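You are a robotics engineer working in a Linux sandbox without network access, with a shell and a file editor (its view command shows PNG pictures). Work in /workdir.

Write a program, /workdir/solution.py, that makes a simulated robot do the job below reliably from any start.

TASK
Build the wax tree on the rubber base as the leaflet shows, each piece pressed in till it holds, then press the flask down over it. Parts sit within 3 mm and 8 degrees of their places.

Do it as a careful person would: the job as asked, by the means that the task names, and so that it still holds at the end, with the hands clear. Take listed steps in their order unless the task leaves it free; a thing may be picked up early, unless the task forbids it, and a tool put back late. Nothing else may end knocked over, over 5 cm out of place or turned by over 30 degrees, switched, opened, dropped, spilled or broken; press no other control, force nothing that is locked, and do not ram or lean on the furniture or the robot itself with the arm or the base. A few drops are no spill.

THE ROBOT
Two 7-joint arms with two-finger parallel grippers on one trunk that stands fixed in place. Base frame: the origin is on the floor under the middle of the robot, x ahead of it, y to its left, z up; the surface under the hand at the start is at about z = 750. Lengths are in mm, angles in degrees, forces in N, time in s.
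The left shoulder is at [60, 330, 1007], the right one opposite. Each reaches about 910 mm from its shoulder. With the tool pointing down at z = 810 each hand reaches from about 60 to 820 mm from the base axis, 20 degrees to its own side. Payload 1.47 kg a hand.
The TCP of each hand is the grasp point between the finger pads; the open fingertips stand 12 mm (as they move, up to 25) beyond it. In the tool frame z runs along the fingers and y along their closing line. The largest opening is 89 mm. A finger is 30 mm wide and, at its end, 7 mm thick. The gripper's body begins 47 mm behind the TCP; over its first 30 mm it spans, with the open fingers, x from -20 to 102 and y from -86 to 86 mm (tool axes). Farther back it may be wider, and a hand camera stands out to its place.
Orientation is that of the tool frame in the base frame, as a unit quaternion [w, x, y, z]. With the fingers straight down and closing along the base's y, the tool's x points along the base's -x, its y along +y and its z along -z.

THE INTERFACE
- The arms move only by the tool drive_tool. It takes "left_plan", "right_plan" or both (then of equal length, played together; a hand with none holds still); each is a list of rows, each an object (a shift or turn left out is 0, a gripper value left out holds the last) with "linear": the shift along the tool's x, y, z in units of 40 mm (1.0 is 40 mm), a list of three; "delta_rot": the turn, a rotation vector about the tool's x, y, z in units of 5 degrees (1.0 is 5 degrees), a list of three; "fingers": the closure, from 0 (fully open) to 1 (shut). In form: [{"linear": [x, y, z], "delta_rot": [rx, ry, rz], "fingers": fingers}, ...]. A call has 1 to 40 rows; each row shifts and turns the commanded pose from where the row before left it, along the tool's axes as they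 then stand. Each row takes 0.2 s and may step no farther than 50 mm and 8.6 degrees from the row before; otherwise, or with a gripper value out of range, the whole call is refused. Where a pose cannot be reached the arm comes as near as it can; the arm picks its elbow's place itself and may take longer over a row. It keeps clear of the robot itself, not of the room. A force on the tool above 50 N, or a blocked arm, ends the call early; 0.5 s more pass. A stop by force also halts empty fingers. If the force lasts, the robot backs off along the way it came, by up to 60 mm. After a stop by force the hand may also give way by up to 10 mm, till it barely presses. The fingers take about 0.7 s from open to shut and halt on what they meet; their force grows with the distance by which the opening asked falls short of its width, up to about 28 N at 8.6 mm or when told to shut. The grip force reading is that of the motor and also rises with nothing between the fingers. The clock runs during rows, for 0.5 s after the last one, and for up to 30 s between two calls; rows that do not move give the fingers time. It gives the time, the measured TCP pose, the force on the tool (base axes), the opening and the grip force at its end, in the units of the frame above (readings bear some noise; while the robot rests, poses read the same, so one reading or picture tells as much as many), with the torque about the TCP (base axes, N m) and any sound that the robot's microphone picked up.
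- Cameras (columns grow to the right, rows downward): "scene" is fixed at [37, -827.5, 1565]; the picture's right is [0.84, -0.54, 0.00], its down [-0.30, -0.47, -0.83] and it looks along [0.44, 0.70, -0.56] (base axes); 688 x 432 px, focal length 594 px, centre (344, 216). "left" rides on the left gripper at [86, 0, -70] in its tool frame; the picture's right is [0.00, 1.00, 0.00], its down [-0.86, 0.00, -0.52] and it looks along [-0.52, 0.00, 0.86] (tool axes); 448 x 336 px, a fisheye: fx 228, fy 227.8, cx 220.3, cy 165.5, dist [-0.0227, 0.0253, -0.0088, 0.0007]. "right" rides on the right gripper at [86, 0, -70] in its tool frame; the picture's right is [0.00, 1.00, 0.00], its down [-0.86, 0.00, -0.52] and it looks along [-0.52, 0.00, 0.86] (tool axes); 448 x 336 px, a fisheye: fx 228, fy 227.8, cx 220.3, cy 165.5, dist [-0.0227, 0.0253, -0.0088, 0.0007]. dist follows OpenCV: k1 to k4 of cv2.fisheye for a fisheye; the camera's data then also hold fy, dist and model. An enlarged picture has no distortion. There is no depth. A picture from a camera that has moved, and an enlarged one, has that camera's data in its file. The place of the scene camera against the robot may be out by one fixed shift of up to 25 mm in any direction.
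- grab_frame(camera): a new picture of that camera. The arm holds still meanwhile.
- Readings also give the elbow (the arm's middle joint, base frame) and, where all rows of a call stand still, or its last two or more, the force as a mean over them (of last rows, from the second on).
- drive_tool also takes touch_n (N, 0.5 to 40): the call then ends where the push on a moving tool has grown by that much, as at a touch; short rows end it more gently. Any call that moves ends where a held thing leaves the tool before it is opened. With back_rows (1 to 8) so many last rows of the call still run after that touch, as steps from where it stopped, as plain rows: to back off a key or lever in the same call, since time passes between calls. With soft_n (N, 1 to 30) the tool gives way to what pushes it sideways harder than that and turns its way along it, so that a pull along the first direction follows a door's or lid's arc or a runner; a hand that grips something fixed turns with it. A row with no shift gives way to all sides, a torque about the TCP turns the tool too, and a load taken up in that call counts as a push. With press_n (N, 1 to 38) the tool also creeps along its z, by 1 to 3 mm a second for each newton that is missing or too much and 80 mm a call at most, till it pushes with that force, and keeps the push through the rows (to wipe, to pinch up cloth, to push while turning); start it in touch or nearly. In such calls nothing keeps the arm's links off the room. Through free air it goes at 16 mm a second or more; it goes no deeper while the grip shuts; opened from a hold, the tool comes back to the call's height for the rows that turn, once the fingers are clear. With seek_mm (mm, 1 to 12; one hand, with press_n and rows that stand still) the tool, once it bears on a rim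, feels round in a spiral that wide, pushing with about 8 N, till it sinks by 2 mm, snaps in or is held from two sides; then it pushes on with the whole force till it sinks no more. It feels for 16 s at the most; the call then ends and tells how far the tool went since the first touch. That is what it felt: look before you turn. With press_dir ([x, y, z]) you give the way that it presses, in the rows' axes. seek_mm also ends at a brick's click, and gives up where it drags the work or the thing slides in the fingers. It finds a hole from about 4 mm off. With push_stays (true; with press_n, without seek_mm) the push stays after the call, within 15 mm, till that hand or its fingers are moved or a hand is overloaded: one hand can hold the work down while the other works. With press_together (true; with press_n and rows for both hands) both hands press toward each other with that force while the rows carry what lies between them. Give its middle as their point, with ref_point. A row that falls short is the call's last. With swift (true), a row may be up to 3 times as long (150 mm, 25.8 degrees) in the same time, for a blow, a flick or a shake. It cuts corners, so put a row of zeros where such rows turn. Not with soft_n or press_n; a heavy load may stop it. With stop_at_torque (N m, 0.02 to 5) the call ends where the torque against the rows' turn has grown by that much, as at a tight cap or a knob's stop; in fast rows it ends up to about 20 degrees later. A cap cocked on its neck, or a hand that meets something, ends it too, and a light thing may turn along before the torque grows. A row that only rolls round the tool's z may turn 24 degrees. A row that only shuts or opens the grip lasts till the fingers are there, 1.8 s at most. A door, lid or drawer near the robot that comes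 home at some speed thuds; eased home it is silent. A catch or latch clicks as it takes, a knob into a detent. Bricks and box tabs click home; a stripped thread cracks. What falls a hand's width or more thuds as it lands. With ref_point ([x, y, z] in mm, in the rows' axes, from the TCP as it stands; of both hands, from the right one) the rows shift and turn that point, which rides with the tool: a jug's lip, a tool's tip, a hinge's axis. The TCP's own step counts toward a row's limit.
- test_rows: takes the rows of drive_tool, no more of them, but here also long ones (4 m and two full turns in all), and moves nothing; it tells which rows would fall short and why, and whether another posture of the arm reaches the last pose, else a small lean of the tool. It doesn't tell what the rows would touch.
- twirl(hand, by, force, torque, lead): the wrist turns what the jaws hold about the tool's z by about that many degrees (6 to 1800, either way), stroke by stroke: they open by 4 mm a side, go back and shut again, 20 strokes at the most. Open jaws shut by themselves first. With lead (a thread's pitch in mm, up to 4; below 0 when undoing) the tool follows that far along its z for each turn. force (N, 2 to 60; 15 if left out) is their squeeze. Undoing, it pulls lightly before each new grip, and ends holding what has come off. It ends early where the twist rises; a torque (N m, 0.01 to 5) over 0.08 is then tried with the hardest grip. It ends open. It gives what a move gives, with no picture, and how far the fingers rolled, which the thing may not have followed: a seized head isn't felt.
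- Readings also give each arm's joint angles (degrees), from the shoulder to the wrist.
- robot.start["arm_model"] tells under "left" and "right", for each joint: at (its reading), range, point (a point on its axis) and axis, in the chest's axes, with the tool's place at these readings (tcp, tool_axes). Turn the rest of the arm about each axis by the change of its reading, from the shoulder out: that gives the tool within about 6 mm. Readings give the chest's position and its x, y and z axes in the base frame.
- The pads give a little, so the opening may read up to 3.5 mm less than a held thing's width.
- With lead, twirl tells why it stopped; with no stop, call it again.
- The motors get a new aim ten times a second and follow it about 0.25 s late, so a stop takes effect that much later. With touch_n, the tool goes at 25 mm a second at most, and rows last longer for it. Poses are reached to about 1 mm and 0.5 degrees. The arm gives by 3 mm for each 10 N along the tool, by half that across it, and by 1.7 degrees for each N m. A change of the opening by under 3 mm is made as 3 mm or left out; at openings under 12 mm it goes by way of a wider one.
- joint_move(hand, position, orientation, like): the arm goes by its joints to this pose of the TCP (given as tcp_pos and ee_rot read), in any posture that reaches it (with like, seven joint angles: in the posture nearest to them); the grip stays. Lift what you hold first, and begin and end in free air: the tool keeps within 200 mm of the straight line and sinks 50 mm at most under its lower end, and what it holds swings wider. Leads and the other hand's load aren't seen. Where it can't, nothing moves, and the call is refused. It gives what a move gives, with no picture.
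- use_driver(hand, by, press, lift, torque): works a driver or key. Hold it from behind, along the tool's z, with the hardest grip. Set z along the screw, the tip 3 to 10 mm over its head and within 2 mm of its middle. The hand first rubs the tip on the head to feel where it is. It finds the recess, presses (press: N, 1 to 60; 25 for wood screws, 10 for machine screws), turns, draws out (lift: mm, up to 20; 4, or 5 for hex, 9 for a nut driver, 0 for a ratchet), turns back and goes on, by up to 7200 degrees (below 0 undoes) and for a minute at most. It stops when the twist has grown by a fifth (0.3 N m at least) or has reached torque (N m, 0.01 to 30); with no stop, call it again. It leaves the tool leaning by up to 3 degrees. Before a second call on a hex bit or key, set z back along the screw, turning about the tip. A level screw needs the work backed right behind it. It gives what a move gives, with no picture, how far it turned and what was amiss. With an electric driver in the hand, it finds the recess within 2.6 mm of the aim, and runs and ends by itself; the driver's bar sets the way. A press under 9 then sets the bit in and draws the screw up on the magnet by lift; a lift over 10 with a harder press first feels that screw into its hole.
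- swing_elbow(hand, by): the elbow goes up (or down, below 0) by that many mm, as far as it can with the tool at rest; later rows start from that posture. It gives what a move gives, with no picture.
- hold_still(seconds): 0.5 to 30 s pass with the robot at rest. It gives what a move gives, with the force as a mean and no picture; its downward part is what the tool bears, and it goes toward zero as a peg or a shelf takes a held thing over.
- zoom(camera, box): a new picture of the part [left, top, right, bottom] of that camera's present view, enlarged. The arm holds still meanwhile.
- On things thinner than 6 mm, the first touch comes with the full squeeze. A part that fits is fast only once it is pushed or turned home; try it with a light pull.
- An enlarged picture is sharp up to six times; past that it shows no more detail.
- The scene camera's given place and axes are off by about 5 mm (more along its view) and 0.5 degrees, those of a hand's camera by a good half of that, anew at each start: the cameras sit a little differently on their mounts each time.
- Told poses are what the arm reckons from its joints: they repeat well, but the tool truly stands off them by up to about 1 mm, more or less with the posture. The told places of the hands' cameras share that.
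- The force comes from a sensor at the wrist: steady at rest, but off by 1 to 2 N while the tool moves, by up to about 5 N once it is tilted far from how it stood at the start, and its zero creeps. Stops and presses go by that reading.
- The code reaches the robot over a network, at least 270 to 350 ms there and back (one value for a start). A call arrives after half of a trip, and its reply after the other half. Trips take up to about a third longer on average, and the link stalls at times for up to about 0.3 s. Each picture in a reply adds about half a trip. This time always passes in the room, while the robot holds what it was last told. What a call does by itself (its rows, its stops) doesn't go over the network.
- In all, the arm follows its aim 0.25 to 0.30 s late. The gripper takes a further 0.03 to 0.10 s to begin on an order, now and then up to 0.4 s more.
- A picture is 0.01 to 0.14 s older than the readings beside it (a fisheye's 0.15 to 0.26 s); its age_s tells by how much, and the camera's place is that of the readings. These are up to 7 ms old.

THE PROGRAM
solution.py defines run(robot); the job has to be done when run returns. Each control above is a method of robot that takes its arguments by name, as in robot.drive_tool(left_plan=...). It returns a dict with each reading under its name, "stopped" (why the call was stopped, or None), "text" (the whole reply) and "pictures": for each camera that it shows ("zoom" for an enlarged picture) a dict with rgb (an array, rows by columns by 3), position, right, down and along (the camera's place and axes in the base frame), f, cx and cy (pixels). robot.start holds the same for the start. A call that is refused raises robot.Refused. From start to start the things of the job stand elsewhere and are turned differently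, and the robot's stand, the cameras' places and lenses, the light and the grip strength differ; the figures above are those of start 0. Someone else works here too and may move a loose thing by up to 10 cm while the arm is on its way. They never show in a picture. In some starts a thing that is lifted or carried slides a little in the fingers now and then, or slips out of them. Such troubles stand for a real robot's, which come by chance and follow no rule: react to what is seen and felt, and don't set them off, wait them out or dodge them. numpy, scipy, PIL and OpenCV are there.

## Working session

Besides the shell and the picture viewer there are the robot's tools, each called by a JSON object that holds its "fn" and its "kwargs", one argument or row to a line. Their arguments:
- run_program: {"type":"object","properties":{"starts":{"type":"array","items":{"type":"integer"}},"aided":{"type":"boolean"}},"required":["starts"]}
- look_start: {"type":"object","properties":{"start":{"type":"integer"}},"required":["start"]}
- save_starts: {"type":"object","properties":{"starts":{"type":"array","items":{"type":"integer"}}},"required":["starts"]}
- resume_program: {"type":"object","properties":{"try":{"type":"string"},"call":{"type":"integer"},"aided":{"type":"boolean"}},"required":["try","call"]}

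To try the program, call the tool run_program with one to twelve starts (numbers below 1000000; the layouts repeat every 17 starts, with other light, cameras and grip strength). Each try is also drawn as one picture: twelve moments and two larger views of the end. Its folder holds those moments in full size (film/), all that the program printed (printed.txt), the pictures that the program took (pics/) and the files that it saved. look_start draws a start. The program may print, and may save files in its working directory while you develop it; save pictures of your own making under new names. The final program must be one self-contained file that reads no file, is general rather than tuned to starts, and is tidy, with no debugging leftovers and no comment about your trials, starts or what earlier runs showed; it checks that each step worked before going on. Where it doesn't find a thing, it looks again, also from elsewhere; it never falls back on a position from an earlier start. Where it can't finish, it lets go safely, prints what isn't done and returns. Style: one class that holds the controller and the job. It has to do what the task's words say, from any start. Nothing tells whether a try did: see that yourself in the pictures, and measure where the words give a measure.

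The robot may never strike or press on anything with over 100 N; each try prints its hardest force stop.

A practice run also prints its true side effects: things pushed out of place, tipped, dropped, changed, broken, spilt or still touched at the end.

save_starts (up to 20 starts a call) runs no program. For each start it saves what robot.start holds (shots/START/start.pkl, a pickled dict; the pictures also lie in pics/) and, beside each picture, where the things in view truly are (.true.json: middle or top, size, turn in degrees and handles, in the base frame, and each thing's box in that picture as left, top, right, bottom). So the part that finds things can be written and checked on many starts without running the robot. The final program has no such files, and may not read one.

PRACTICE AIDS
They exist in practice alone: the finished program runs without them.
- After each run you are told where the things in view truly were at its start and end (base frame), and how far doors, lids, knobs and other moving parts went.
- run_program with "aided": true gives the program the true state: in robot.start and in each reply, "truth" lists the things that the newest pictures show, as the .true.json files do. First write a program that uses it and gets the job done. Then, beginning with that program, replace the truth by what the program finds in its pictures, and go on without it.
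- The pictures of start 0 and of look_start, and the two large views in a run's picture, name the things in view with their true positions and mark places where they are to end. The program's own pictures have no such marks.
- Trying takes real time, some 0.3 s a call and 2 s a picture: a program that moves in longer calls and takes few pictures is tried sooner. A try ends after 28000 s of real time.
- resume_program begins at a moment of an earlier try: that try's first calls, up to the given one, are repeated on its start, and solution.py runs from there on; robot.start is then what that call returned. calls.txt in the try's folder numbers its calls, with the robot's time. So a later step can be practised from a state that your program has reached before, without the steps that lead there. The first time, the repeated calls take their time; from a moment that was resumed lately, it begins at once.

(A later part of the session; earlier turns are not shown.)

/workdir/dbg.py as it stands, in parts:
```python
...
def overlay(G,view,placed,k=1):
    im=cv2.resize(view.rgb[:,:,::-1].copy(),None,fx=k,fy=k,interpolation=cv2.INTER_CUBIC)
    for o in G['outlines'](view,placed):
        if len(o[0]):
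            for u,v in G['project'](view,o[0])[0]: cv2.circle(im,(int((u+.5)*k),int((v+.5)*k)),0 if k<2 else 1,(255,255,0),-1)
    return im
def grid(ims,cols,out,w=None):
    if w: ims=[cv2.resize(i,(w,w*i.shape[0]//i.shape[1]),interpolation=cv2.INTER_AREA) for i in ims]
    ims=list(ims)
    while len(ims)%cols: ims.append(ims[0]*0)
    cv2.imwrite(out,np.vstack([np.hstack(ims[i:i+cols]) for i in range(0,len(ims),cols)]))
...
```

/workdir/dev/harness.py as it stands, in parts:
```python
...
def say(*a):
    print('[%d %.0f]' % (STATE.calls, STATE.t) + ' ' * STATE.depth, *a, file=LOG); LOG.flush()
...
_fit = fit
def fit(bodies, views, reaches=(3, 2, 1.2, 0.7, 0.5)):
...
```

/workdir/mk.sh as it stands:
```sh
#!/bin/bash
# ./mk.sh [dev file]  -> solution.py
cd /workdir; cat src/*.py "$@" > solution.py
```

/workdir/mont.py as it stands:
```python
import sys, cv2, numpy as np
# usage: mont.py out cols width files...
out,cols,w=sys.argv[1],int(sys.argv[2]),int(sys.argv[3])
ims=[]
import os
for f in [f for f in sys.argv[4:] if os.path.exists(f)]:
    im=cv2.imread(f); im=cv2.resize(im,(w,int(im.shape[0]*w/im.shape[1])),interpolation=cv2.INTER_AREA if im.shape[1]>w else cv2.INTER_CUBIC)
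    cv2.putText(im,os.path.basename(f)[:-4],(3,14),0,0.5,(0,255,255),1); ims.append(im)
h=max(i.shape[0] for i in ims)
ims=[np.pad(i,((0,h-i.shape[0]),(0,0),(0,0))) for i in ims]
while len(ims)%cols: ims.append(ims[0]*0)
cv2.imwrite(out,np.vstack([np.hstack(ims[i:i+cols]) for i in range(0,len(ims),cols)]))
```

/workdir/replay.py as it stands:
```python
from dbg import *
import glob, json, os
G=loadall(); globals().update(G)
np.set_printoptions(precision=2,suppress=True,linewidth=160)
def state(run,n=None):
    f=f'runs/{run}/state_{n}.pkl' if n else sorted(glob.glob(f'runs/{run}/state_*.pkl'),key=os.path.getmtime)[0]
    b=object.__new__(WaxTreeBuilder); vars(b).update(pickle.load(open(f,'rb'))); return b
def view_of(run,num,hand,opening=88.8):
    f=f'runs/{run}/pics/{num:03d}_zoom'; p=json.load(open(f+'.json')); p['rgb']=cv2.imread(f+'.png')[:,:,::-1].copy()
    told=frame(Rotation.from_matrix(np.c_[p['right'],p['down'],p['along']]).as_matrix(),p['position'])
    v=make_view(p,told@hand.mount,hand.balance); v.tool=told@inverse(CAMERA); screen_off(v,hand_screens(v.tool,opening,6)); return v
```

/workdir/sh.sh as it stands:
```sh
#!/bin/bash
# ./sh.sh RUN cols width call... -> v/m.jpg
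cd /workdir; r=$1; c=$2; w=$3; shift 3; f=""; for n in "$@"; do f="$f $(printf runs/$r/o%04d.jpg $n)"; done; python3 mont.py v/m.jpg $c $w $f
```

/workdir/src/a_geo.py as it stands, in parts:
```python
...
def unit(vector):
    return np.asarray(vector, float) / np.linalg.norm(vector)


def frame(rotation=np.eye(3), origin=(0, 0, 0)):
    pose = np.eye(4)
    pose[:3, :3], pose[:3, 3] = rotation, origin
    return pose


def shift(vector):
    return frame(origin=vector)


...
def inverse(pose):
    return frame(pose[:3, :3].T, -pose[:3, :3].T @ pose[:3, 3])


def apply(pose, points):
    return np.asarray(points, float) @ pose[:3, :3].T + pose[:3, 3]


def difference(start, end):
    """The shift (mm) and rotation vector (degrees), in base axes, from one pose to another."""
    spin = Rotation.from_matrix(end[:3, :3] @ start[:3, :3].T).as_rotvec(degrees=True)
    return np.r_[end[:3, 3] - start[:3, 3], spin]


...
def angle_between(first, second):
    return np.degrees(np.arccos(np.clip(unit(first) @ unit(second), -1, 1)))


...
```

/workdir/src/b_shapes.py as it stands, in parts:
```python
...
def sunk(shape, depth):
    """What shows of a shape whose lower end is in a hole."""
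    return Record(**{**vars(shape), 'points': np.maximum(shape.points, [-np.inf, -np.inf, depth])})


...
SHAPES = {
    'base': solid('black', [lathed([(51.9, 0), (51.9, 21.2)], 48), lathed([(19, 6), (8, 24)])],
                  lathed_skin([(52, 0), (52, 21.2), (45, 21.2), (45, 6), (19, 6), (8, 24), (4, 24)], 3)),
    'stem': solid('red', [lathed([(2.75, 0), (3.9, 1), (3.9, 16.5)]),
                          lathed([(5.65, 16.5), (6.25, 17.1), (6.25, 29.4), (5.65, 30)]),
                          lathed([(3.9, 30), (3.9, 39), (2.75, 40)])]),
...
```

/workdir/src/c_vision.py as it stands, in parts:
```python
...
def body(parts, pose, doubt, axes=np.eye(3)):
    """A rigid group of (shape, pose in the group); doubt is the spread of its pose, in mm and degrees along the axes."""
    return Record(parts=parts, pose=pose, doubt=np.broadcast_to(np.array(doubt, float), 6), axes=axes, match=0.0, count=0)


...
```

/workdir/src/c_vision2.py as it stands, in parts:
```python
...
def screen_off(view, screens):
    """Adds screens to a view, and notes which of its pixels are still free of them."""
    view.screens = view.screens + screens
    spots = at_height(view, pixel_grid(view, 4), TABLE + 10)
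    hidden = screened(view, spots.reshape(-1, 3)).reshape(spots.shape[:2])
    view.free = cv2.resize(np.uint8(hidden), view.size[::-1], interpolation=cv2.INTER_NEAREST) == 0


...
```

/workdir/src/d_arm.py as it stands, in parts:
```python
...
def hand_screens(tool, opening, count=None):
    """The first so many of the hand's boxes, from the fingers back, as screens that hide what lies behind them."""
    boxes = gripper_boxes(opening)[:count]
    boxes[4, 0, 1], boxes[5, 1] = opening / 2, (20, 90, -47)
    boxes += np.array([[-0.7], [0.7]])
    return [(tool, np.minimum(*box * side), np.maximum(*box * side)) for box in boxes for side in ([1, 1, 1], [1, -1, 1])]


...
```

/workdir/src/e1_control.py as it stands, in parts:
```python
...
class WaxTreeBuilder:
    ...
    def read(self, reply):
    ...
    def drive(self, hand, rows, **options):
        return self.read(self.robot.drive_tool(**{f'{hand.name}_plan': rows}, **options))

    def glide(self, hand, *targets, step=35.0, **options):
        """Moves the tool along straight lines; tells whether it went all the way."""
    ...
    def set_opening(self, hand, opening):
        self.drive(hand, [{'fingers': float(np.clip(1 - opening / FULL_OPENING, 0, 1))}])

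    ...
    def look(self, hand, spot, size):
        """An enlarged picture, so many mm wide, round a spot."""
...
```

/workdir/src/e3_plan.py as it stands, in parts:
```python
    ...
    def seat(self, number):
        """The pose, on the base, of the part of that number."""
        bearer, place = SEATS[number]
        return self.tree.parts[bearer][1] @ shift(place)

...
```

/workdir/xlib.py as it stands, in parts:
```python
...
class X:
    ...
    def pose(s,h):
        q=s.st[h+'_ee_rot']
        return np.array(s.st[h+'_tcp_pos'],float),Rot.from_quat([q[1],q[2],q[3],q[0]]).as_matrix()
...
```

```bash
cd /workdir; ./sh.sh 029_start27 4 480 566 567 573 581 583 592 $(ls runs/029_start27/o06[0-9][0-9].jpg | sed 's/.*o0//;s/.jpg//' | head -0); awk -F'[][ ]' '$2>=600 && $2<=700' runs/029_start27/log.txt | grep -v "lift True\|pick True\|=== " | cut -c1-170
```

```text
[605 1172]   fit sight_thing | m0.98 n283 s276 -1.3 0.2 -1.1 0.2 1.7 -0.6
[607 1175]   fit sight_thing | m0.99 n273 s270 -0.8 -0.2 -0.7 0.1 -0.1 0.1
[609 1180]    touch row 6 
[609 1180]   lower True l [ 521.9 -160.5  774.9] o27.4 F[-0.3  0.1  0.2] (1s)
[612 1183]   fit examine | m0.91 n240 s208 -0.9 -0.0 0.5 3.4 -0.2 0.6
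[619 1196]  search_tree True  (14s)
[627 1222]   watch None watching eye [-287.1    0.7  120.5] (4s)
[629 1222]   fit sight_up | m0.75 n414 s294 -0.0 -0.9 -0.0 -0.0 0.0 -1.8 | m0.72 n177 s111 -0.4 0.1 -0.3 3.1 3.3 -0.9
[632 1226]   fit sight_up | m0.72 n598 s390 -0.2 -0.3 -0.0 -0.1 0.0 -0.1 | m0.67 n226 s130 -0.2 0.0 0.2 0.1 -0.2 -0.1
[635 1228]   fit sight_up | m0.70 n679 s421 -0.2 0.1 -0.0 -0.1 0.0 0.0 | m0.68 n252 s146 -0.1 0.0 0.2 -0.6 -0.4 0.2
[637 1235]   lower False l [726.4 101.1 906.7] o20.0 F[-0.2 -0.2 -0.4] tip[ -0.1   0.1 124.3] (2s)
[639 1235]   fit sight_up | m0.63 n1005 s588 0.2 -0.2 -0.0 -0.0 -0.0 0.2 | m0.67 n221 s110 -0.3 -0.1 0.3 0.7 -0.8 0.6
[639 1235]   sits True l [727.  101.2 907. ] o20.0 F[-0.2 -0.2 -0.4] tip[  0.7   0.4 124.2] (0s)
[639 1235]  insert True l [727.  101.2 907. ] o20.0 F[-0.2 -0.2 -0.4] (24s)
[642 1240]  fit sight_thing | m0.83 n290 s216 -0.1 0.3 -0.1 -0.0 -0.0 0.8 | m0.98 n169 s164 0.0 0.4 -0.4 -1.8 -1.1 -2.6
[642 1240] move True l [728.7 131.3 908.9] o24.1 F[-0.1 -0.3 -0.4] (56s)
[642 1240] locate  signet [722.5  80.  890.9] tilt 0 s0.00 m0.98 (0s)
[642 1240] route  signet home 9 grasps left room 2.5 1.7 ease 16 z[ 0.1 -0.2 -1. ] take[22 38  0 73 -7 54 28] put[ 15  51   0  56  12  64 -58] (0s)
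[650 1257]   fit sight_thing | m0.84 n955 s730 -0.5 0.9 0.0 0.0 -0.0 -0.2 | m0.96 n116 s108 -0.5 1.1 0.0 -2.1 0.1 -1.7
[652 1260]   fit sight_thing | m0.81 n820 s589 -0.1 -0.2 0.1 0.0 -0.0 -0.0 | m0.95 n117 s108 0.1 0.2 -0.1 -2.0 1.0 -1.2
[658 1271]   fit tree_stays | m0.84 n814 s620 0.3 0.0 0.1 0.0 -0.0 -0.0
[659 1281]   touch row 7 
[659 1281]   heard: snap  [('heard', 'snap')]
[659 1281]  insert !! False l [747.4  94.1 929.5] o9.2 F[-0.6 -0.1  0.8] (7s)
[663 1286]   fit tree_stays | m0.86 n813 s645 -0.3 -0.4 0.1 0.0 -0.0 -0.1
[666 1301]   watch None watching eye [-203.2 -202.8  120.6] (5s)
[668 1301]   fit sight_up | m0.69 n1329 s760 1.4 0.0 0.1 0.0 0.2 -0.5 | m0.41 n229 s112 -1.4 -0.0 0.5 -0.1 0.4 -0.2
[668 1301]   GRIP True m0.41 [-1.2  0.   0.6 -0.1  0.4 -0.2]
[669 1309]   touch row 3 
[669 1309]  insert !! False l [747.4  92.7 927.6] o9.2 F[-0.1  0.  -0.2] (23s)
[676 1321]   fit tree_stays | m0.85 n821 s632 -1.6 0.2 0.1 0.0 -0.0 -0.2
[677 1324]   !! stopped drive_tool stopped in row 1 (left hand): the held thing left the tool; the commanded pose is now the measured one
[677 1324]   heard: thud  [('heard', 'thud')]
[677 1324]  insert !! False l [ 649.7  118.8 1006.1] o0.0 F[-0.2 -0.3 -0.4] (4s)
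[677 1324]  lift !! False l [ 649.7  118.8 1006.1] o0.0 F[-0.2 -0.3 -0.4] (0s)
[677 1324] move !! False l [ 649.7  118.8 1006.1] o0.0 F[-0.2 -0.3 -0.4] (51s)
[679 1327] recover None l [ 646.7  126.1 1035.2] o14.1 F[-0.1 -0.2 -0.3] (1s)
[685 1333] locate  signet [766.1 198.  753.7] tilt 85 s0.59 m0.75 (5s)
[685 1333] route  signet seat 9 grasps left room 3.5 1.4 ease 4 z[ 0.1 -1.  -0.1] take[ 10  69   0  40   0  70 -33] put[  -2   65    0   62   87   84 -127] (2s)
[690 1343]   fit sight_thing | m0.99 n298 s294 0.2 -0.1 -1.6 -7.7 7.0 1.0
[692 1351]   fit sight_thing | m1.00 n268 s266 -0.2 -0.0 -1.1 -0.8 0.4 -0.1
[694 1356]    touch row 9 
[694 1356]   lower True l [764.9 198.4 774.6] o27.8 F[-0.5 -0.2  0.6] (1s)
[697 1360]   fit examine | m0.78 n262 s176 -0.9 0.0 1.1 -0.5 -0.3 0.4
```

View /workdir/v/m.jpg

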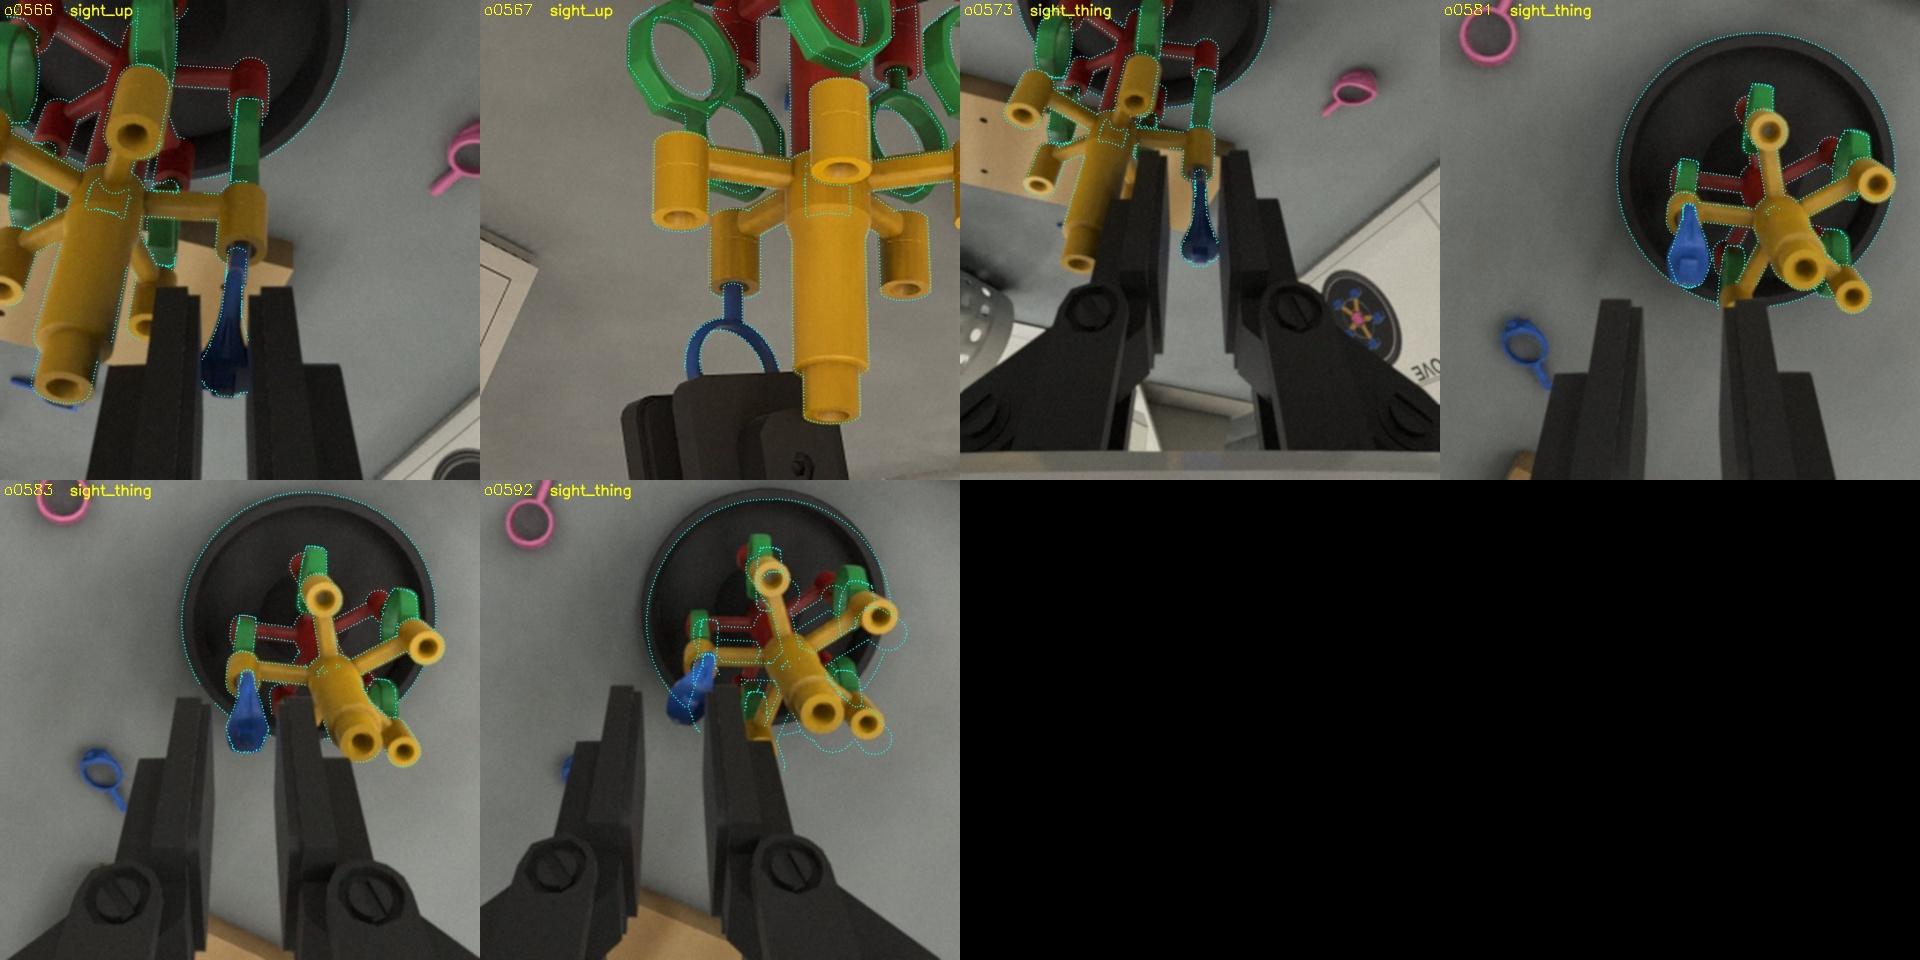

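```bash
cd /workdir; grep -h "route  \(signet\|dome\) home" runs/02[6-9]*/log.txt | sed 's/.*route//; s/room.*ease//; s/take.*//' | awk '{print $1,$3,$5,$7,$8,$9,$10}' | sed 's/-0\. /0. /g' | awk '{z=($0 ~ /0\.[1-9]/)?"pitched":"straight"; print $1,$2,$3,z}' | sort | uniq -c; cat res.sh; sed -n 560,570p runs/029_start27/calls.txt; ls runs/029_start27/state_5*
```

```text
      1 dome 14 left pitched
      6 dome 14 left straight
      9 signet 10 left straight
      1 signet 11 left pitched
      8 signet 11 left straight
      9 signet 12 left straight
      1 signet 13 left pitched
      7 signet 13 left straight
      6 signet 9 left pitched
      8 signet 9 left straight
#!/bin/bash
# ./res.sh RUN CALL [dev file] -> solution.py that resumes from that checkpoint
cd /workdir; ./mk.sh dev/harness.py $3
python3 - <<P >> solution.py
import base64,zlib
print("import base64,zlib\nRESUME=($2,zlib.decompress(base64.b64decode(%r)))"%base64.b64encode(zlib.compress(open('runs/$1/state_$2.pkl','rb').read())))
P
560 1081.9 s zoom
561 1084.1 s drive_tool
562 1084.5 s zoom
563 1085.1 s zoom
564 1087.3 s drive_tool
565 1091.6 s drive_tool
566 1091.9 s zoom
567 1092.4 s zoom
568 1096.2 s drive_tool
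569 1099.0 s drive_tool
570 1101.9 s drive_tool
runs/029_start27/state_535.pkl
runs/029_start27/state_573.pkl
runs/029_start27/state_592.pkl
```

```bash
cd /workdir; cat > dev/p9.py <<'E'

def experiment(b):
    L, R = b.hands; b.read(b.robot.hold_still(seconds=0.5)); home = L.pose.copy(); b.snapped = False
    out = b.tree.pose[:3, 0]; tip = apply(b.tree.pose @ b.seat(9), 2 * Z)
    def ramp(name, lean=0, forces=(10, 13, 16, 20), pics=False):
        way = unit(-Z - np.tan(np.radians(lean)) * out)
        for f in forces:
            b.drive(L, [{}] * 10, press_n=f, press_dir=(way @ L.pose[:3, :3]).tolist(), push_stays=True)
            say(name, f, (difference(home, L.pose).reshape(2, 3) @ b.tree.pose[:3, :3]).ravel(), L.force @ b.tree.pose[:3, :3], b.snapped)
            if b.snapped: raise RuntimeError('snags')
        if pics:
            for h in (L, R): b.look(h, tip + 10 * Z, 90)
        b.glide(L, home, step=3)
    for h in (L, R): b.look(h, tip + 10 * Z, 90)
    ramp('plain', pics=True)
    ramp('lean25', 25, pics=True)
    b.glide(L, shift(-2.5 * out) @ home); ramp('inward', pics=True)
    b.glide(L, shift(tip) @ frame(Rotation.from_rotvec(3 * b.tree.pose[:3, 1], degrees=True).as_matrix()) @ shift(-tip) @ home); ramp('tilt')
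    raise RuntimeError('snags')
E
./res.sh 029_start27 573 dev/p9.py
```

```text
(no output)
```

{"fn": "resume_program", "kwargs": {
  "try": "029_start27",
  "call": 567
}}

```text
start 27: the program ran to its end; ended at 1154 s after 31 calls; force stops 0; side effects: wax signet is still touched; picture: runs/031_start27/film.png
truly, at the start (base frame, mm): rubber sprue base middle [717.0, 85.0, 762.0], turned -90.0 degrees; wax stem middle [679.0, 208.0, 756.0], turned 143.0 degrees; red wax tier middle [537.0, 385.0, 784.0], turned -81.0 degrees; wax band middle [584.0, -31.0, 772.0], turned -83.0 degrees; wax band middle [630.0, -74.0, 772.0], turned -83.0 degrees; wax band middle [664.0, -22.0, 772.0], turned -83.0 degrees; wax band middle [709.0, -65.0, 772.0], turned -83.0 degrees; wax band middle [743.0, -12.0, 772.0], turned -83.0 degrees; yellow wax tier middle [746.0, 351.0, 782.0], turned -121.0 degrees; wax signet middle [767.0, 198.0, 753.0], turned 47.0 degrees; wax signet middle [742.0, -129.0, 753.0], turned 97.0 degrees; wax signet middle [805.0, -293.0, 753.0], turned 98.0 degrees; wax signet middle [596.0, 188.0, 753.0], turned -139.0 degrees; wax signet middle [510.0, -161.0, 753.0], turned 73.0 degrees; wax dome middle [831.0, 75.0, 754.0], turned 177.0 degrees; perforated flask middle [637.0, -248.0, 794.0], turned -125.0 degrees
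truly, at the end (base frame, mm): rubber sprue base middle [716.0, 83.0, 762.0], turned -86.0 degrees; wax stem middle [717.0, 83.0, 778.0], turned 166.0 degrees; red wax tier middle [721.0, 85.0, 816.0], turned -69.0 degrees; wax band middle [743.0, 93.0, 810.0], turned -67.0 degrees; wax band middle [735.0, 62.0, 811.0], turned -70.0 degrees; wax band middle [717.0, 111.0, 811.0], turned -67.0 degrees; wax band middle [692.0, 91.0, 812.0], turned -70.0 degrees; wax band middle [703.0, 61.0, 812.0], turned -71.0 degrees; yellow wax tier middle [722.0, 82.0, 857.0], turned -142.0 degrees; wax signet middle [767.0, 198.0, 753.0], turned 47.0 degrees; wax signet middle [742.0, -129.0, 753.0], turned 97.0 degrees; wax signet middle [805.0, -293.0, 753.0], turned 98.0 degrees; wax signet middle [744.0, 92.0, 857.0], turned -67.0 degrees; wax signet middle [510.0, -161.0, 753.0], turned 73.0 degrees; wax dome middle [831.0, 75.0, 754.0], turned 177.0 degrees; perforated flask middle [637.0, -248.0, 794.0], turned -125.0 degrees
```

```bash
cd /workdir; cat runs/031_start27/log.txt; ls runs/031_start27/pics | tail -20; python3 mont.py v/m.jpg 4 480 $(ls runs/031_start27/pics/*zoom.png | tail -8)
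```

```text
[577 1098] plain 10 [ 1.  -1.1 -2.4 -0.3 -0.5  0.2] [0.6 0.6 9.4] False
[578 1101] plain 13 [ 1.9 -1.7 -3.1 -0.5 -0.7  0.1] [ 0.7  0.7 13. ] False
[579 1104] plain 16 [ 2.6 -1.5 -3.3 -0.7 -0.8  0.1] [ 0.5  0.5 16. ] False
[580 1107] plain 20 [ 3.3 -1.9 -3.9 -0.8 -1.   0.2] [ 1.4  0.7 19.9] False
[584 1112] lean25 10 [ 0.4  0.2 -3.2  0.1  0.8 -0.1] [ 0.2 -0.8 11.2] False
[585 1115] lean25 13 [-0.2  0.1 -3.2  0.1  0.5 -0.1] [ 1.4 -0.6 14.1] False
[586 1118] lean25 16 [-0.7 -0.1 -3.  -0.2  0.3 -0. ] [ 1.8 -0.4 16.3] False
[587 1121] lean25 20 [-1.8 -0.3 -2.9 -0.3  0.   0. ] [ 3.1 -0.2 20.4] False
[592 1128] inward 10 [-4.2  0.4 -2.8  0.5  0.4 -0.2] [ 1.9 -0.7 10.3] False
[593 1131] inward 13 [-3.9  0.8 -2.8  0.3  0.7 -0.1] [ 1.5 -0.8 12.3] False
[594 1134] inward 16 [-3.   0.4 -3.3  0.2  0.3 -0. ] [ 1.8 -0.3 15.2] False
[595 1136] inward 20 [-1.9  0.4 -3.9  0.   0.   0. ] [ 2.3 -0.1 19.7] False
[600 1143] tilt 10 [ 0.6  0.3 -4.1  0.1  3.6 -0.2] [-0.1 -0.7 10.3] False
[601 1146] tilt 13 [ 0.9  0.2 -4.3  0.1  3.4 -0.2] [-0.2 -0.3 13.3] False
[602 1149] tilt 16 [ 1.4  0.1 -4.5  0.   3.2 -0.3] [ 0.5 -0.4 15.5] False
[603 1152] tilt 20 [ 2.4 -0.1 -5.1 -0.3  3.  -0.2] [ 1.3 -0.  20.1] False
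[604 1154] !! ERROR snags
[604 1154] END
622_zoom.json
622_zoom.png
624_zoom.json
624_zoom.png
625_zoom.json
625_zoom.png
630_zoom.json
630_zoom.png
631_zoom.json
631_zoom.png
637_zoom.json
637_zoom.png
638_zoom.json
638_zoom.png
645_zoom.json
645_zoom.png
646_zoom.json
646_zoom.png
```

View /workdir/v/m.jpg

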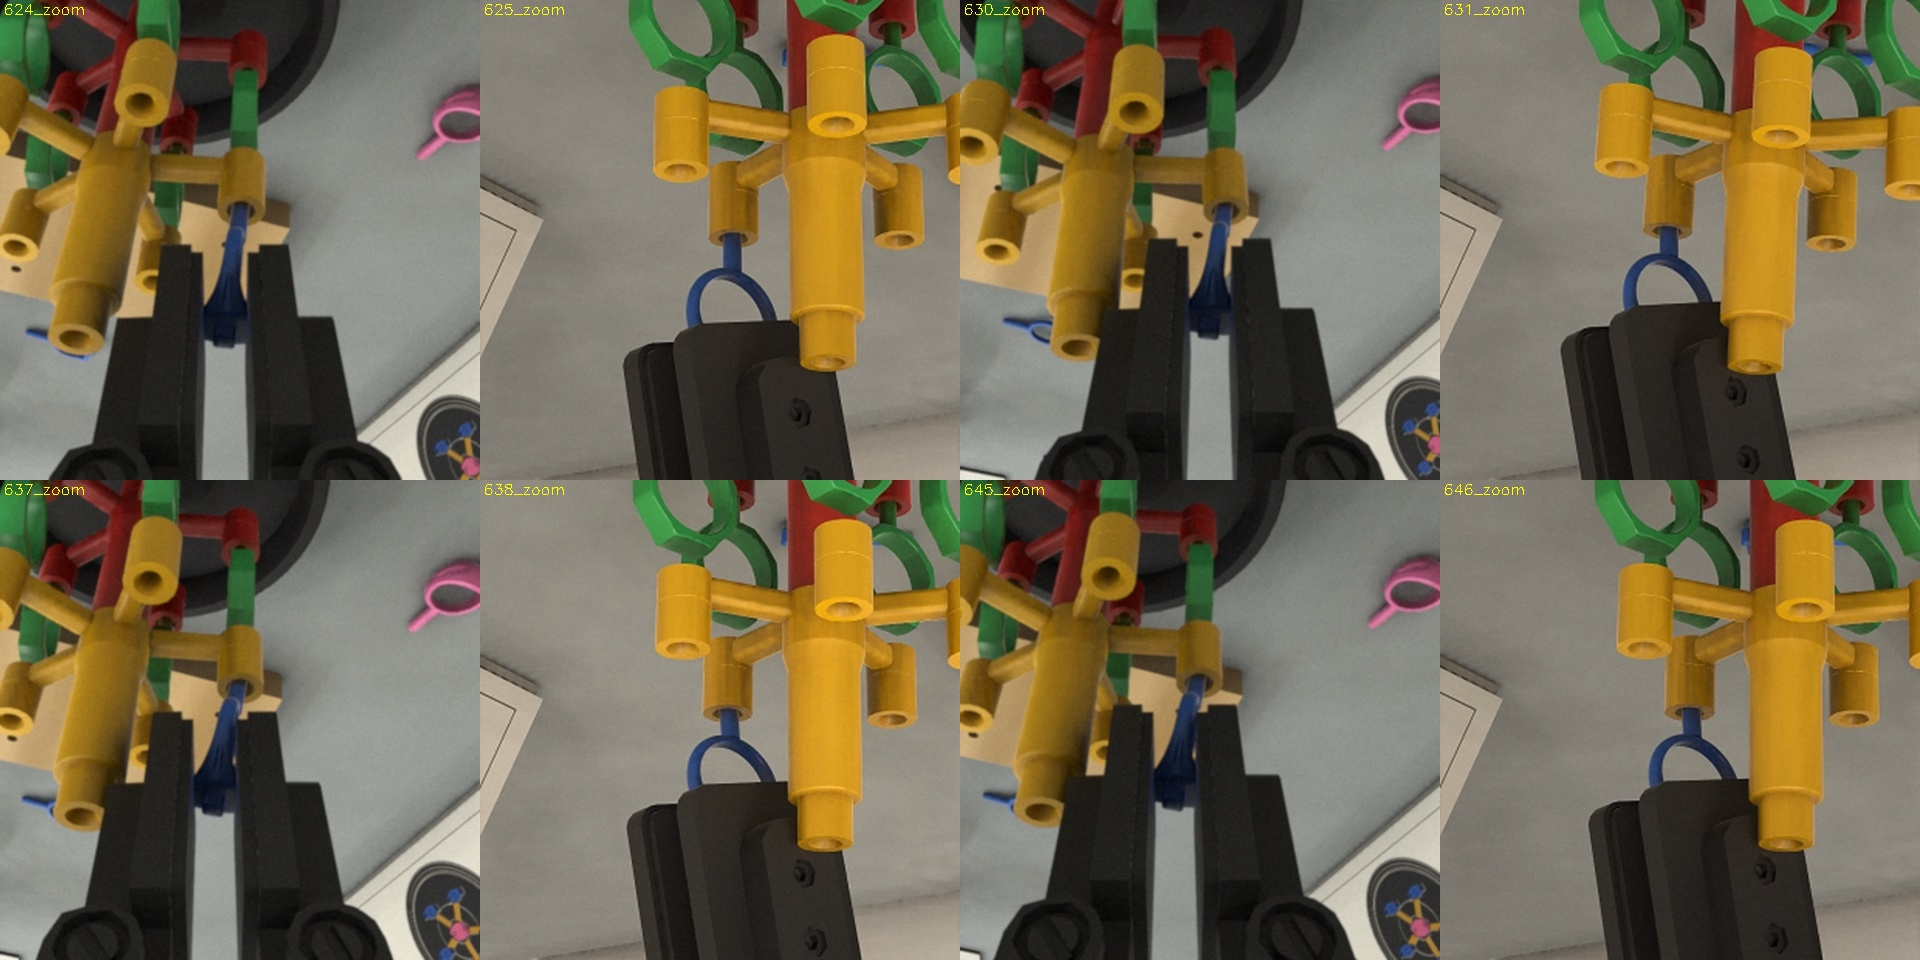

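```bash
cd /workdir; cat > /tmp/t.py <<'E'
from replay import *
b=state('029_start27',573); L,R=b.hands; T=b.tree.pose; ims=[]
for n in (624,630,637,645):
    vs=[view_of('031_start27',n,L,9.2),view_of('031_start27',n+1,R)]
    screen_off(vs[1],hand_screens(vs[0].tool,9.2)); vs[1].doubt=2
    low=body(b.tree.parts[:1],T,(2,2,.3,.1,.1,.1)); 
    yel=body([(b.tree.parts[8][0],np.eye(4))],T@b.tree.parts[8][1],(3,3,1,4,4,4),T[:3,:3])
    red=body([(b.tree.parts[2][0],np.eye(4))],T@b.tree.parts[2][1],(3,3,1,4,4,4),T[:3,:3])
    bands=body(b.tree.parts[3:8],T,(3,3,1,3,3,3))
    ring=body([(sunk(SHAPES['signet'],8),np.eye(4))],T@b.seat(9)@shift(1.5*Z),(3,3,2,6,6,3),T[:3,:3])
    B=[low,red,bands,yel,ring]
    fit(B,vs,(5,3,3,2,1.2,.7,.5))
    rel=inverse(yel.pose)@ring.pose
    print(n,'yellow',(yel.pose[:3,2]@T[:3,:3])[:2]*57.3,'ring',(ring.pose[:3,2]@T[:3,:3])[:2]*57.3,'rel',rel[:3,3],angle_between(rel[:3,2],Z).round(1),'in tool',(inverse(vs[0].tool)@ring.pose)[1,2]*57.3,[round(x.match,2) for x in B])
    ims+=[overlay(globals(),v,[(s,x.pose@p) for x in B for s,p in x.parts],2) for v in vs]
grid(ims,4,'v/m.jpg',480)
E
PYTHONPATH=.:$PYTHONPATH python3 /tmp/t.py
```

```text
624 yellow [ 0.71 -0.02] ring [-2.04 -1.77] rel [27.13 -0.25  7.77] 3.3 in tool -5.56728605723302 [np.float64(0.89), np.float64(0.66), np.float64(0.69), np.float64(0.89), np.float64(0.83)]
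630 yellow [ 4.46 -0.51] ring [-2.37 -2.15] rel [27.21  0.06  6.53] 7.0 in tool -4.93013036947424 [np.float64(0.92), np.float64(0.68), np.float64(0.7), np.float64(0.89), np.float64(0.79)]
637 yellow [2.13 0.75] ring [-5.39 -0.61] rel [27.45 -0.08  6.5 ] 7.6 in tool -8.785256371205625 [np.float64(0.92), np.float64(0.67), np.float64(0.66), np.float64(0.89), np.float64(0.81)]
645 yellow [2.58 0.79] ring [-5.08 -1.12] rel [27.41  0.05  6.6 ] 7.9 in tool -8.569377076105168 [np.float64(0.9), np.float64(0.68), np.float64(0.68), np.float64(0.89), np.float64(0.77)]
```

```bash
cd /workdir; cat > dev/p9.py <<'E'

def experiment(b):
    L, R = b.hands; b.read(b.robot.hold_still(seconds=0.5)); home = L.pose.copy(); b.snapped = False
    T = b.tree.pose; tip = apply(b.tree.pose @ b.seat(9), 5 * Z)
    def measure():
        vs = [b.look(h, tip + 10 * Z, 90) for h in (L, R)]; vs[1].doubt = 2
        low = body(b.tree.parts[:1], T, (2, 2, .3, .1, .1, .1))
        yel = body([(b.tree.parts[8][0], np.eye(4))], T @ b.tree.parts[8][1], (3, 3, 1, 4, 4, 4), T[:3, :3])
        red = body([(b.tree.parts[2][0], np.eye(4))], T @ b.tree.parts[2][1], (3, 3, 1, 4, 4, 4), T[:3, :3])
        ring = body([(sunk(SHAPES['signet'], 8), np.eye(4))], L.pose @ inverse(home) @ T @ b.seat(9) @ shift(1.5 * Z), (3, 3, 2, 6, 6, 3), T[:3, :3])
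        _fit([low, red, body(b.tree.parts[3:8], T, (3, 3, 1, 3, 3, 3)), yel, ring], vs, (5, 3, 3, 2, 1.2, .7, .5))
        rel = inverse(yel.pose) @ ring.pose
        return 'yellow', (yel.pose[:3, 2] @ T[:3, :3])[:2] * 57.3, 'ring', (ring.pose[:3, 2] @ T[:3, :3])[:2] * 57.3, rel[:3, 3], angle_between(rel[:3, 2], Z).round(1), ring.match.round(2)
    for tilt in TILTS:
        b.glide(L, shift(tip) @ frame(Rotation.from_rotvec(tilt * T[:3, 1], degrees=True).as_matrix()) @ shift(-tip) @ home, step=1)
        say('tilt', tilt, *measure())
        for f in FORCES:
            b.drive(L, [{}] * 10, press_n=f, press_dir=(-L.pose[2, :3]).tolist(), push_stays=True)
            say(f, (difference(home, L.pose).reshape(2, 3) @ T[:3, :3]).ravel(), L.force @ T[:3, :3], b.snapped, *measure())
            if b.snapped: raise RuntimeError('snags')
    raise RuntimeError('snags')
TILTS = (12, 10, 8, 6, 4)
FORCES = (6, 9, 12, 15)
E
./res.sh 029_start27 573 dev/p9.py
```

```text
(no output)
```

{"fn": "resume_program", "kwargs": {
  "try": "029_start27",
  "call": 567
}}

```text
start 27: the program ran to its end; ended at 1202 s after 76 calls; force stops 0; side effects: wax signet is still touched; picture: runs/032_start27/film.png
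truly, at the start (base frame, mm): rubber sprue base middle [717.0, 85.0, 762.0], turned -90.0 degrees; wax stem middle [679.0, 208.0, 756.0], turned 143.0 degrees; red wax tier middle [537.0, 385.0, 784.0], turned -81.0 degrees; wax band middle [584.0, -31.0, 772.0], turned -83.0 degrees; wax band middle [630.0, -74.0, 772.0], turned -83.0 degrees; wax band middle [664.0, -22.0, 772.0], turned -83.0 degrees; wax band middle [709.0, -65.0, 772.0], turned -83.0 degrees; wax band middle [743.0, -12.0, 772.0], turned -83.0 degrees; yellow wax tier middle [746.0, 351.0, 782.0], turned -121.0 degrees; wax signet middle [767.0, 198.0, 753.0], turned 47.0 degrees; wax signet middle [742.0, -129.0, 753.0], turned 97.0 degrees; wax signet middle [805.0, -293.0, 753.0], turned 98.0 degrees; wax signet middle [596.0, 188.0, 753.0], turned -139.0 degrees; wax signet middle [510.0, -161.0, 753.0], turned 73.0 degrees; wax dome middle [831.0, 75.0, 754.0], turned 177.0 degrees; perforated flask middle [637.0, -248.0, 794.0], turned -125.0 degrees
truly, at the end (base frame, mm): rubber sprue base middle [714.0, 82.0, 762.0], turned -86.0 degrees; red wax tier middle [720.0, 84.0, 816.0], turned -68.0 degrees; wax band middle [742.0, 92.0, 809.0], turned -66.0 degrees; wax band middle [735.0, 62.0, 810.0], turned -69.0 degrees; wax band middle [716.0, 109.0, 811.0], turned -66.0 degrees; wax band middle [691.0, 89.0, 813.0], turned -69.0 degrees; wax band middle [703.0, 60.0, 813.0], turned -70.0 degrees; yellow wax tier middle [723.0, 82.0, 857.0], turned -141.0 degrees; wax signet middle [767.0, 198.0, 753.0], turned 47.0 degrees; wax signet middle [742.0, -129.0, 753.0], turned 97.0 degrees; wax signet middle [805.0, -293.0, 753.0], turned 98.0 degrees; wax signet middle [745.0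, 92.0, 856.0], turned -65.0 degrees; wax signet middle [510.0, -161.0, 753.0], turned 73.0 degrees; wax dome middle [831.0, 75.0, 754.0], turned 177.0 degrees; perforated flask middle [637.0, -248.0, 794.0], turned -125.0 degrees; pattern board middle [686.0, -44.0, 757.0], turned -83.0 degrees
```

```bash
cd /workdir; cat runs/032_start27/log.txt
```

```text
[577 1097] tilt 12 yellow [-0.   0.9] ring [-0.7  1.9] [26.5 -0.2  7.5] 1.2 0.8
[580 1102] 6 [-0.1  3.2 -1.3 -0.4  5.7  0.3] [ 1.2 -0.4  5.6] False yellow [0.7 0.9] ring [-2.7  2.3] [26.5 -0.5  7.4] 3.7 0.74
[583 1106] 9 [-0.1  4.1 -2.3 -0.6  5.4  0.3] [ 1.7 -0.2  9. ] False yellow [1.3 0.8] ring [-3.8  2.6] [27.  -0.2  6.4] 5.4 0.79
[586 1110] 12 [ 0.2  4.3 -2.6 -0.7  5.4  0.3] [ 1.6 -0.  12.4] False yellow [1.7 0.9] ring [-4.1  2.8] [27.1 -0.3  6.4] 6.1 0.71
[589 1115] 15 [ 0.7  3.7 -3.  -0.7  5.2  0.3] [ 1.5  0.2 14.6] False yellow [2.2 0.8] ring [-3.8  2.9] [27.  -0.4  6.4] 6.3 0.82
[592 1119] tilt 10 yellow [1.  2.1] ring [-4.6  3.3] [26.8 -0.2  6.4] 5.8 0.8
[595 1122] 6 [-3.2  7.  -2.3 -0.2  7.1  0.2] [ 3.1 -1.2  9. ] False yellow [-0.3  1.9] ring [-4.4  4.1] [26.4 -0.6  6.3] 4.7 0.77
[598 1126] 9 [-3.7  7.6 -2.5 -0.2  7.4  0.4] [ 2.7 -0.5  9. ] False yellow [-0.2  1.2] ring [-4.4  4.1] [26.2 -0.7  6.4] 5.0 0.76
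[601 1131] 12 [-3.7  8.  -2.7 -0.2  7.4  0.4] [ 3.  -0.1 12.1] False yellow [0.1 1.2] ring [-4.7  4.2] [26.3 -0.7  6.3] 5.7 0.79
[604 1135] 15 [-3.5  8.6 -2.8 -0.6  7.3  0.4] [ 2.7 -0.1 15. ] False yellow [0.5 1.5] ring [-4.8  4.2] [26.5 -0.6  6.3] 6.0 0.76
[607 1141] tilt 8 yellow [1.1 0.9] ring [-3.9  4.3] [26.2 -0.8  6.4] 6.1 0.77
[610 1144] 6 [-3.6  7.8 -2.8 -0.3  7.2  0.2] [ 2.5 -0.  13.6] False yellow [0.7 1.3] ring [-4.3  4. ] [26.5 -0.6  6.3] 5.7 0.78
[613 1148] 9 [-5.2  8.4 -2.5 -0.   7.3  0.2] [ 2.6 -0.5  9.1] False yellow [-0.   1.2] ring [-4.2  4.1] [26.2 -0.7  6.3] 5.1 0.79
[616 1152] 12 [-5.   8.8 -2.8 -0.3  7.2  0.2] [ 2.5 -0.2 11.7] False yellow [0.4 1.3] ring [-4.7  3.9] [26.5 -0.6  6.3] 5.7 0.78
[619 1157] 15 [-4.6  9.  -3.1 -0.4  7.1  0.2] [ 2.5  0.2 14.8] False yellow [0.8 1.3] ring [-4.9  4.2] [26.6 -0.7  6.3] 6.4 0.8
[622 1161] tilt 6 yellow [ 1.9 -0. ] ring [-3.7  3.1] [26.6 -0.6  6.4] 6.4 0.76
[625 1166] 6 [-4.6  5.4 -2.9  0.2  6.8  0.4] [1.  0.8 6.5] False yellow [1.  0.2] ring [-3.4  2.8] [26.4 -0.6  6.3] 5.1 0.75
[628 1170] 9 [-4.6  5.5 -3.   0.2  7.   0.2] [1.3 0.5 8.6] False yellow [1.2 0.4] ring [-3.6  2.9] [26.4 -0.6  6.4] 5.4 0.77
[631 1175] 12 [-4.5  5.3 -3.2  0.   6.8  0.2] [ 1.8  0.6 12.1] False yellow [1.5 0.6] ring [-3.6  2.8] [26.4 -0.5  6.4] 5.5 0.74
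[634 1179] 15 [-3.8  5.  -3.3 -0.2  6.7  0.2] [ 1.6  0.5 14.8] False yellow [1.9 0.7] ring [-3.4  3.5] [26.4 -0.8  6.4] 5.9 0.76
[637 1184] tilt 4 yellow [ 4.6 -0.3] ring [-1.   1.1] [26.9 -0.5  6.4] 5.8 0.79
[640 1188] 6 [-0.3  0.1 -4.3  0.4  4.6 -0.4] [-1.7  0.   5.5] False yellow [3.3 0.4] ring [-0.5  1.3] [26.8 -0.6  6.4] 3.9 0.78
[643 1192] 9 [ 1.  -0.4 -4.9  0.2  4.3 -0.4] [-1.7  0.4  8.9] False yellow [4.3 0.1] ring [-0.8  1. ] [26.8 -0.5  6.4] 5.2 0.8
[646 1197] 12 [ 1.3 -0.1 -5.1  0.1  4.2 -0.5] [-0.9  0.2 12. ] False yellow [4.7 0.2] ring [-1.1  1.5] [27.  -0.5  6.4] 5.9 0.81
[649 1201] 15 [ 2.2 -0.3 -5.6 -0.1  3.9 -0.3] [-0.6  0.5 15. ] False yellow [5.2 0.2] ring [-1.   0.7] [27.  -0.4  6.5] 6.2 0.82
[649 1201] !! ERROR snags
[649 1201] END
```

```bash
cd /workdir; cat > dev/p9.py <<'E'

def experiment(b):
    L, R = b.hands; b.read(b.robot.hold_still(seconds=0.5)); home = L.pose.copy(); b.snapped = False
    T = b.tree.pose; tip = apply(b.tree.pose @ b.seat(9), 5 * Z)
    def measure():
        vs = [b.look(h, tip + 10 * Z, 90) for h in (L, R)]; vs[1].doubt = 2
        low = body(b.tree.parts[:1], T, (2, 2, .3, .1, .1, .1))
        yel = body([(b.tree.parts[8][0], np.eye(4))], T @ b.tree.parts[8][1], (3, 3, 1, 4, 4, 4), T[:3, :3])
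        red = body([(b.tree.parts[2][0], np.eye(4))], T @ b.tree.parts[2][1], (3, 3, 1, 4, 4, 4), T[:3, :3])
        ring = body([(sunk(SHAPES['signet'], 8), np.eye(4))], T @ b.seat(9) @ shift(1.5 * Z), (3, 3, 2, 6, 6, 3), T[:3, :3])
        _fit([low, red, body(b.tree.parts[3:8], T, (3, 3, 1, 3, 3, 3)), yel, ring], vs, (5, 3, 3, 2, 1.2, .7, .5))
        rel = inverse(yel.pose) @ ring.pose
        return 'yellow', (yel.pose[:3, 2] @ T[:3, :3])[:2] * 57.3, 'ring', (ring.pose[:3, 2] @ T[:3, :3])[:2] * 57.3, rel[:3, 3], angle_between(rel[:3, 2], Z).round(1), ring.match.round(2)
    for off in OFFS:
        b.set_opening(L, 16)
        for _ in range(2): b.glide(L, shift(off * T[:3, 0] + Z) @ home, step=1)
        say('open', *measure())
        b.set_opening(L, 0)
        say('off', off, (difference(home, L.pose).reshape(2, 3) @ T[:3, :3]).ravel(), *measure())
        top = L.pose
        for f in FORCES:
            b.drive(L, [{}] * 10, press_n=f, press_dir=(-L.pose[2, :3]).tolist(), push_stays=True)
            say(f, (difference(home, L.pose).reshape(2, 3) @ T[:3, :3]).ravel(), L.force @ T[:3, :3], b.snapped, *measure())
            if b.snapped: raise RuntimeError('snags')
        b.glide(L, top, step=1)
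    raise RuntimeError('snags')
OFFS = (0, 1, 2, 3)
FORCES = (5, 7, 9, 11, 13, 16)
E
./res.sh 029_start27 573 dev/p9.py
```

```text
(no output)
```

{"fn": "resume_program", "kwargs": {
  "try": "029_start27",
  "call": 567
}}

```text
start 27: the program ran to its end; ended at 1116 s after 18 calls; force stops 0; side effects: wax signet is still touched; picture: runs/033_start27/film.png
truly, at the start (base frame, mm): rubber sprue base middle [717.0, 85.0, 762.0], turned -90.0 degrees; wax stem middle [679.0, 208.0, 756.0], turned 143.0 degrees; red wax tier middle [537.0, 385.0, 784.0], turned -81.0 degrees; wax band middle [584.0, -31.0, 772.0], turned -83.0 degrees; wax band middle [630.0, -74.0, 772.0], turned -83.0 degrees; wax band middle [664.0, -22.0, 772.0], turned -83.0 degrees; wax band middle [709.0, -65.0, 772.0], turned -83.0 degrees; wax band middle [743.0, -12.0, 772.0], turned -83.0 degrees; yellow wax tier middle [746.0, 351.0, 782.0], turned -121.0 degrees; wax signet middle [767.0, 198.0, 753.0], turned 47.0 degrees; wax signet middle [742.0, -129.0, 753.0], turned 97.0 degrees; wax signet middle [805.0, -293.0, 753.0], turned 98.0 degrees; wax signet middle [596.0, 188.0, 753.0], turned -139.0 degrees; wax signet middle [510.0, -161.0, 753.0], turned 73.0 degrees; wax dome middle [831.0, 75.0, 754.0], turned 177.0 degrees; perforated flask middle [637.0, -248.0, 794.0], turned -125.0 degrees
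truly, at the end (base frame, mm): rubber sprue base middle [718.0, 83.0, 762.0], turned -86.0 degrees; red wax tier middle [722.0, 85.0, 816.0], turned -67.0 degrees; wax band middle [744.0, 94.0, 810.0], turned -65.0 degrees; wax band middle [737.0, 63.0, 811.0], turned -68.0 degrees; wax band middle [717.0, 110.0, 811.0], turned -65.0 degrees; wax band middle [693.0, 90.0, 812.0], turned -68.0 degrees; wax band middle [705.0, 60.0, 812.0], turned -69.0 degrees; yellow wax tier middle [722.0, 82.0, 857.0], turned -140.0 degrees; wax signet middle [767.0, 198.0, 753.0], turned 47.0 degrees; wax signet middle [742.0, -129.0, 753.0], turned 97.0 degrees; wax signet middle [805.0, -293.0, 753.0], turned 98.0 degrees; wax signet middle [745.0, 94.0, 858.0], turned -63.0 degrees; wax signet middle [510.0, -161.0, 753.0], turned 73.0 degrees; wax dome middle [831.0, 75.0, 754.0], turned 177.0 degrees; perforated flask middle [637.0, -248.0, 794.0], turned -125.0 degrees; pattern board middle [686.0, -44.0, 757.0], turned -83.0 degrees
```

```bash
cd /workdir; cat runs/033_start27/log.txt
```

```text
[579 1099] open yellow [0.1 0.5] ring [0.8 0.5] [26.5  0.1  7.6] 0.7 0.81
[582 1102] off 0 [0.1 0.3 1.  0.  0.  0. ] yellow [0.  0.4] ring [-0.5  0.6] [26.7  0.1  7.6] 0.6 0.83
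[585 1106] 5 [ 1.  -0.4  0.  -0.1 -0.2  0. ] [0.1 0.4 5.1] False yellow [1.2 0. ] ring [-0.6  1. ] [26.8 -0.3  7.3] 2.1 0.85
[588 1110] 7 [ 1.  -0.2 -0.4 -0.2 -0.4  0.2] [0.7 0.2 6.8] False yellow [1.5 0.2] ring [-0.8  0.9] [26.8 -0.2  7.1] 2.4 0.82
[589 1115] heard: snap 9 [('heard', 'snap')]
[591 1115] 9 [ 1.3 -0.2 -1.4 -0.3 -0.5  0.2] [0.6 0.4 8.6] True yellow [2.  0.1] ring [-0.7  2. ] [26.7 -0.6  6.4] 3.3 0.8
[591 1115] !! ERROR snags
[591 1115] END
```

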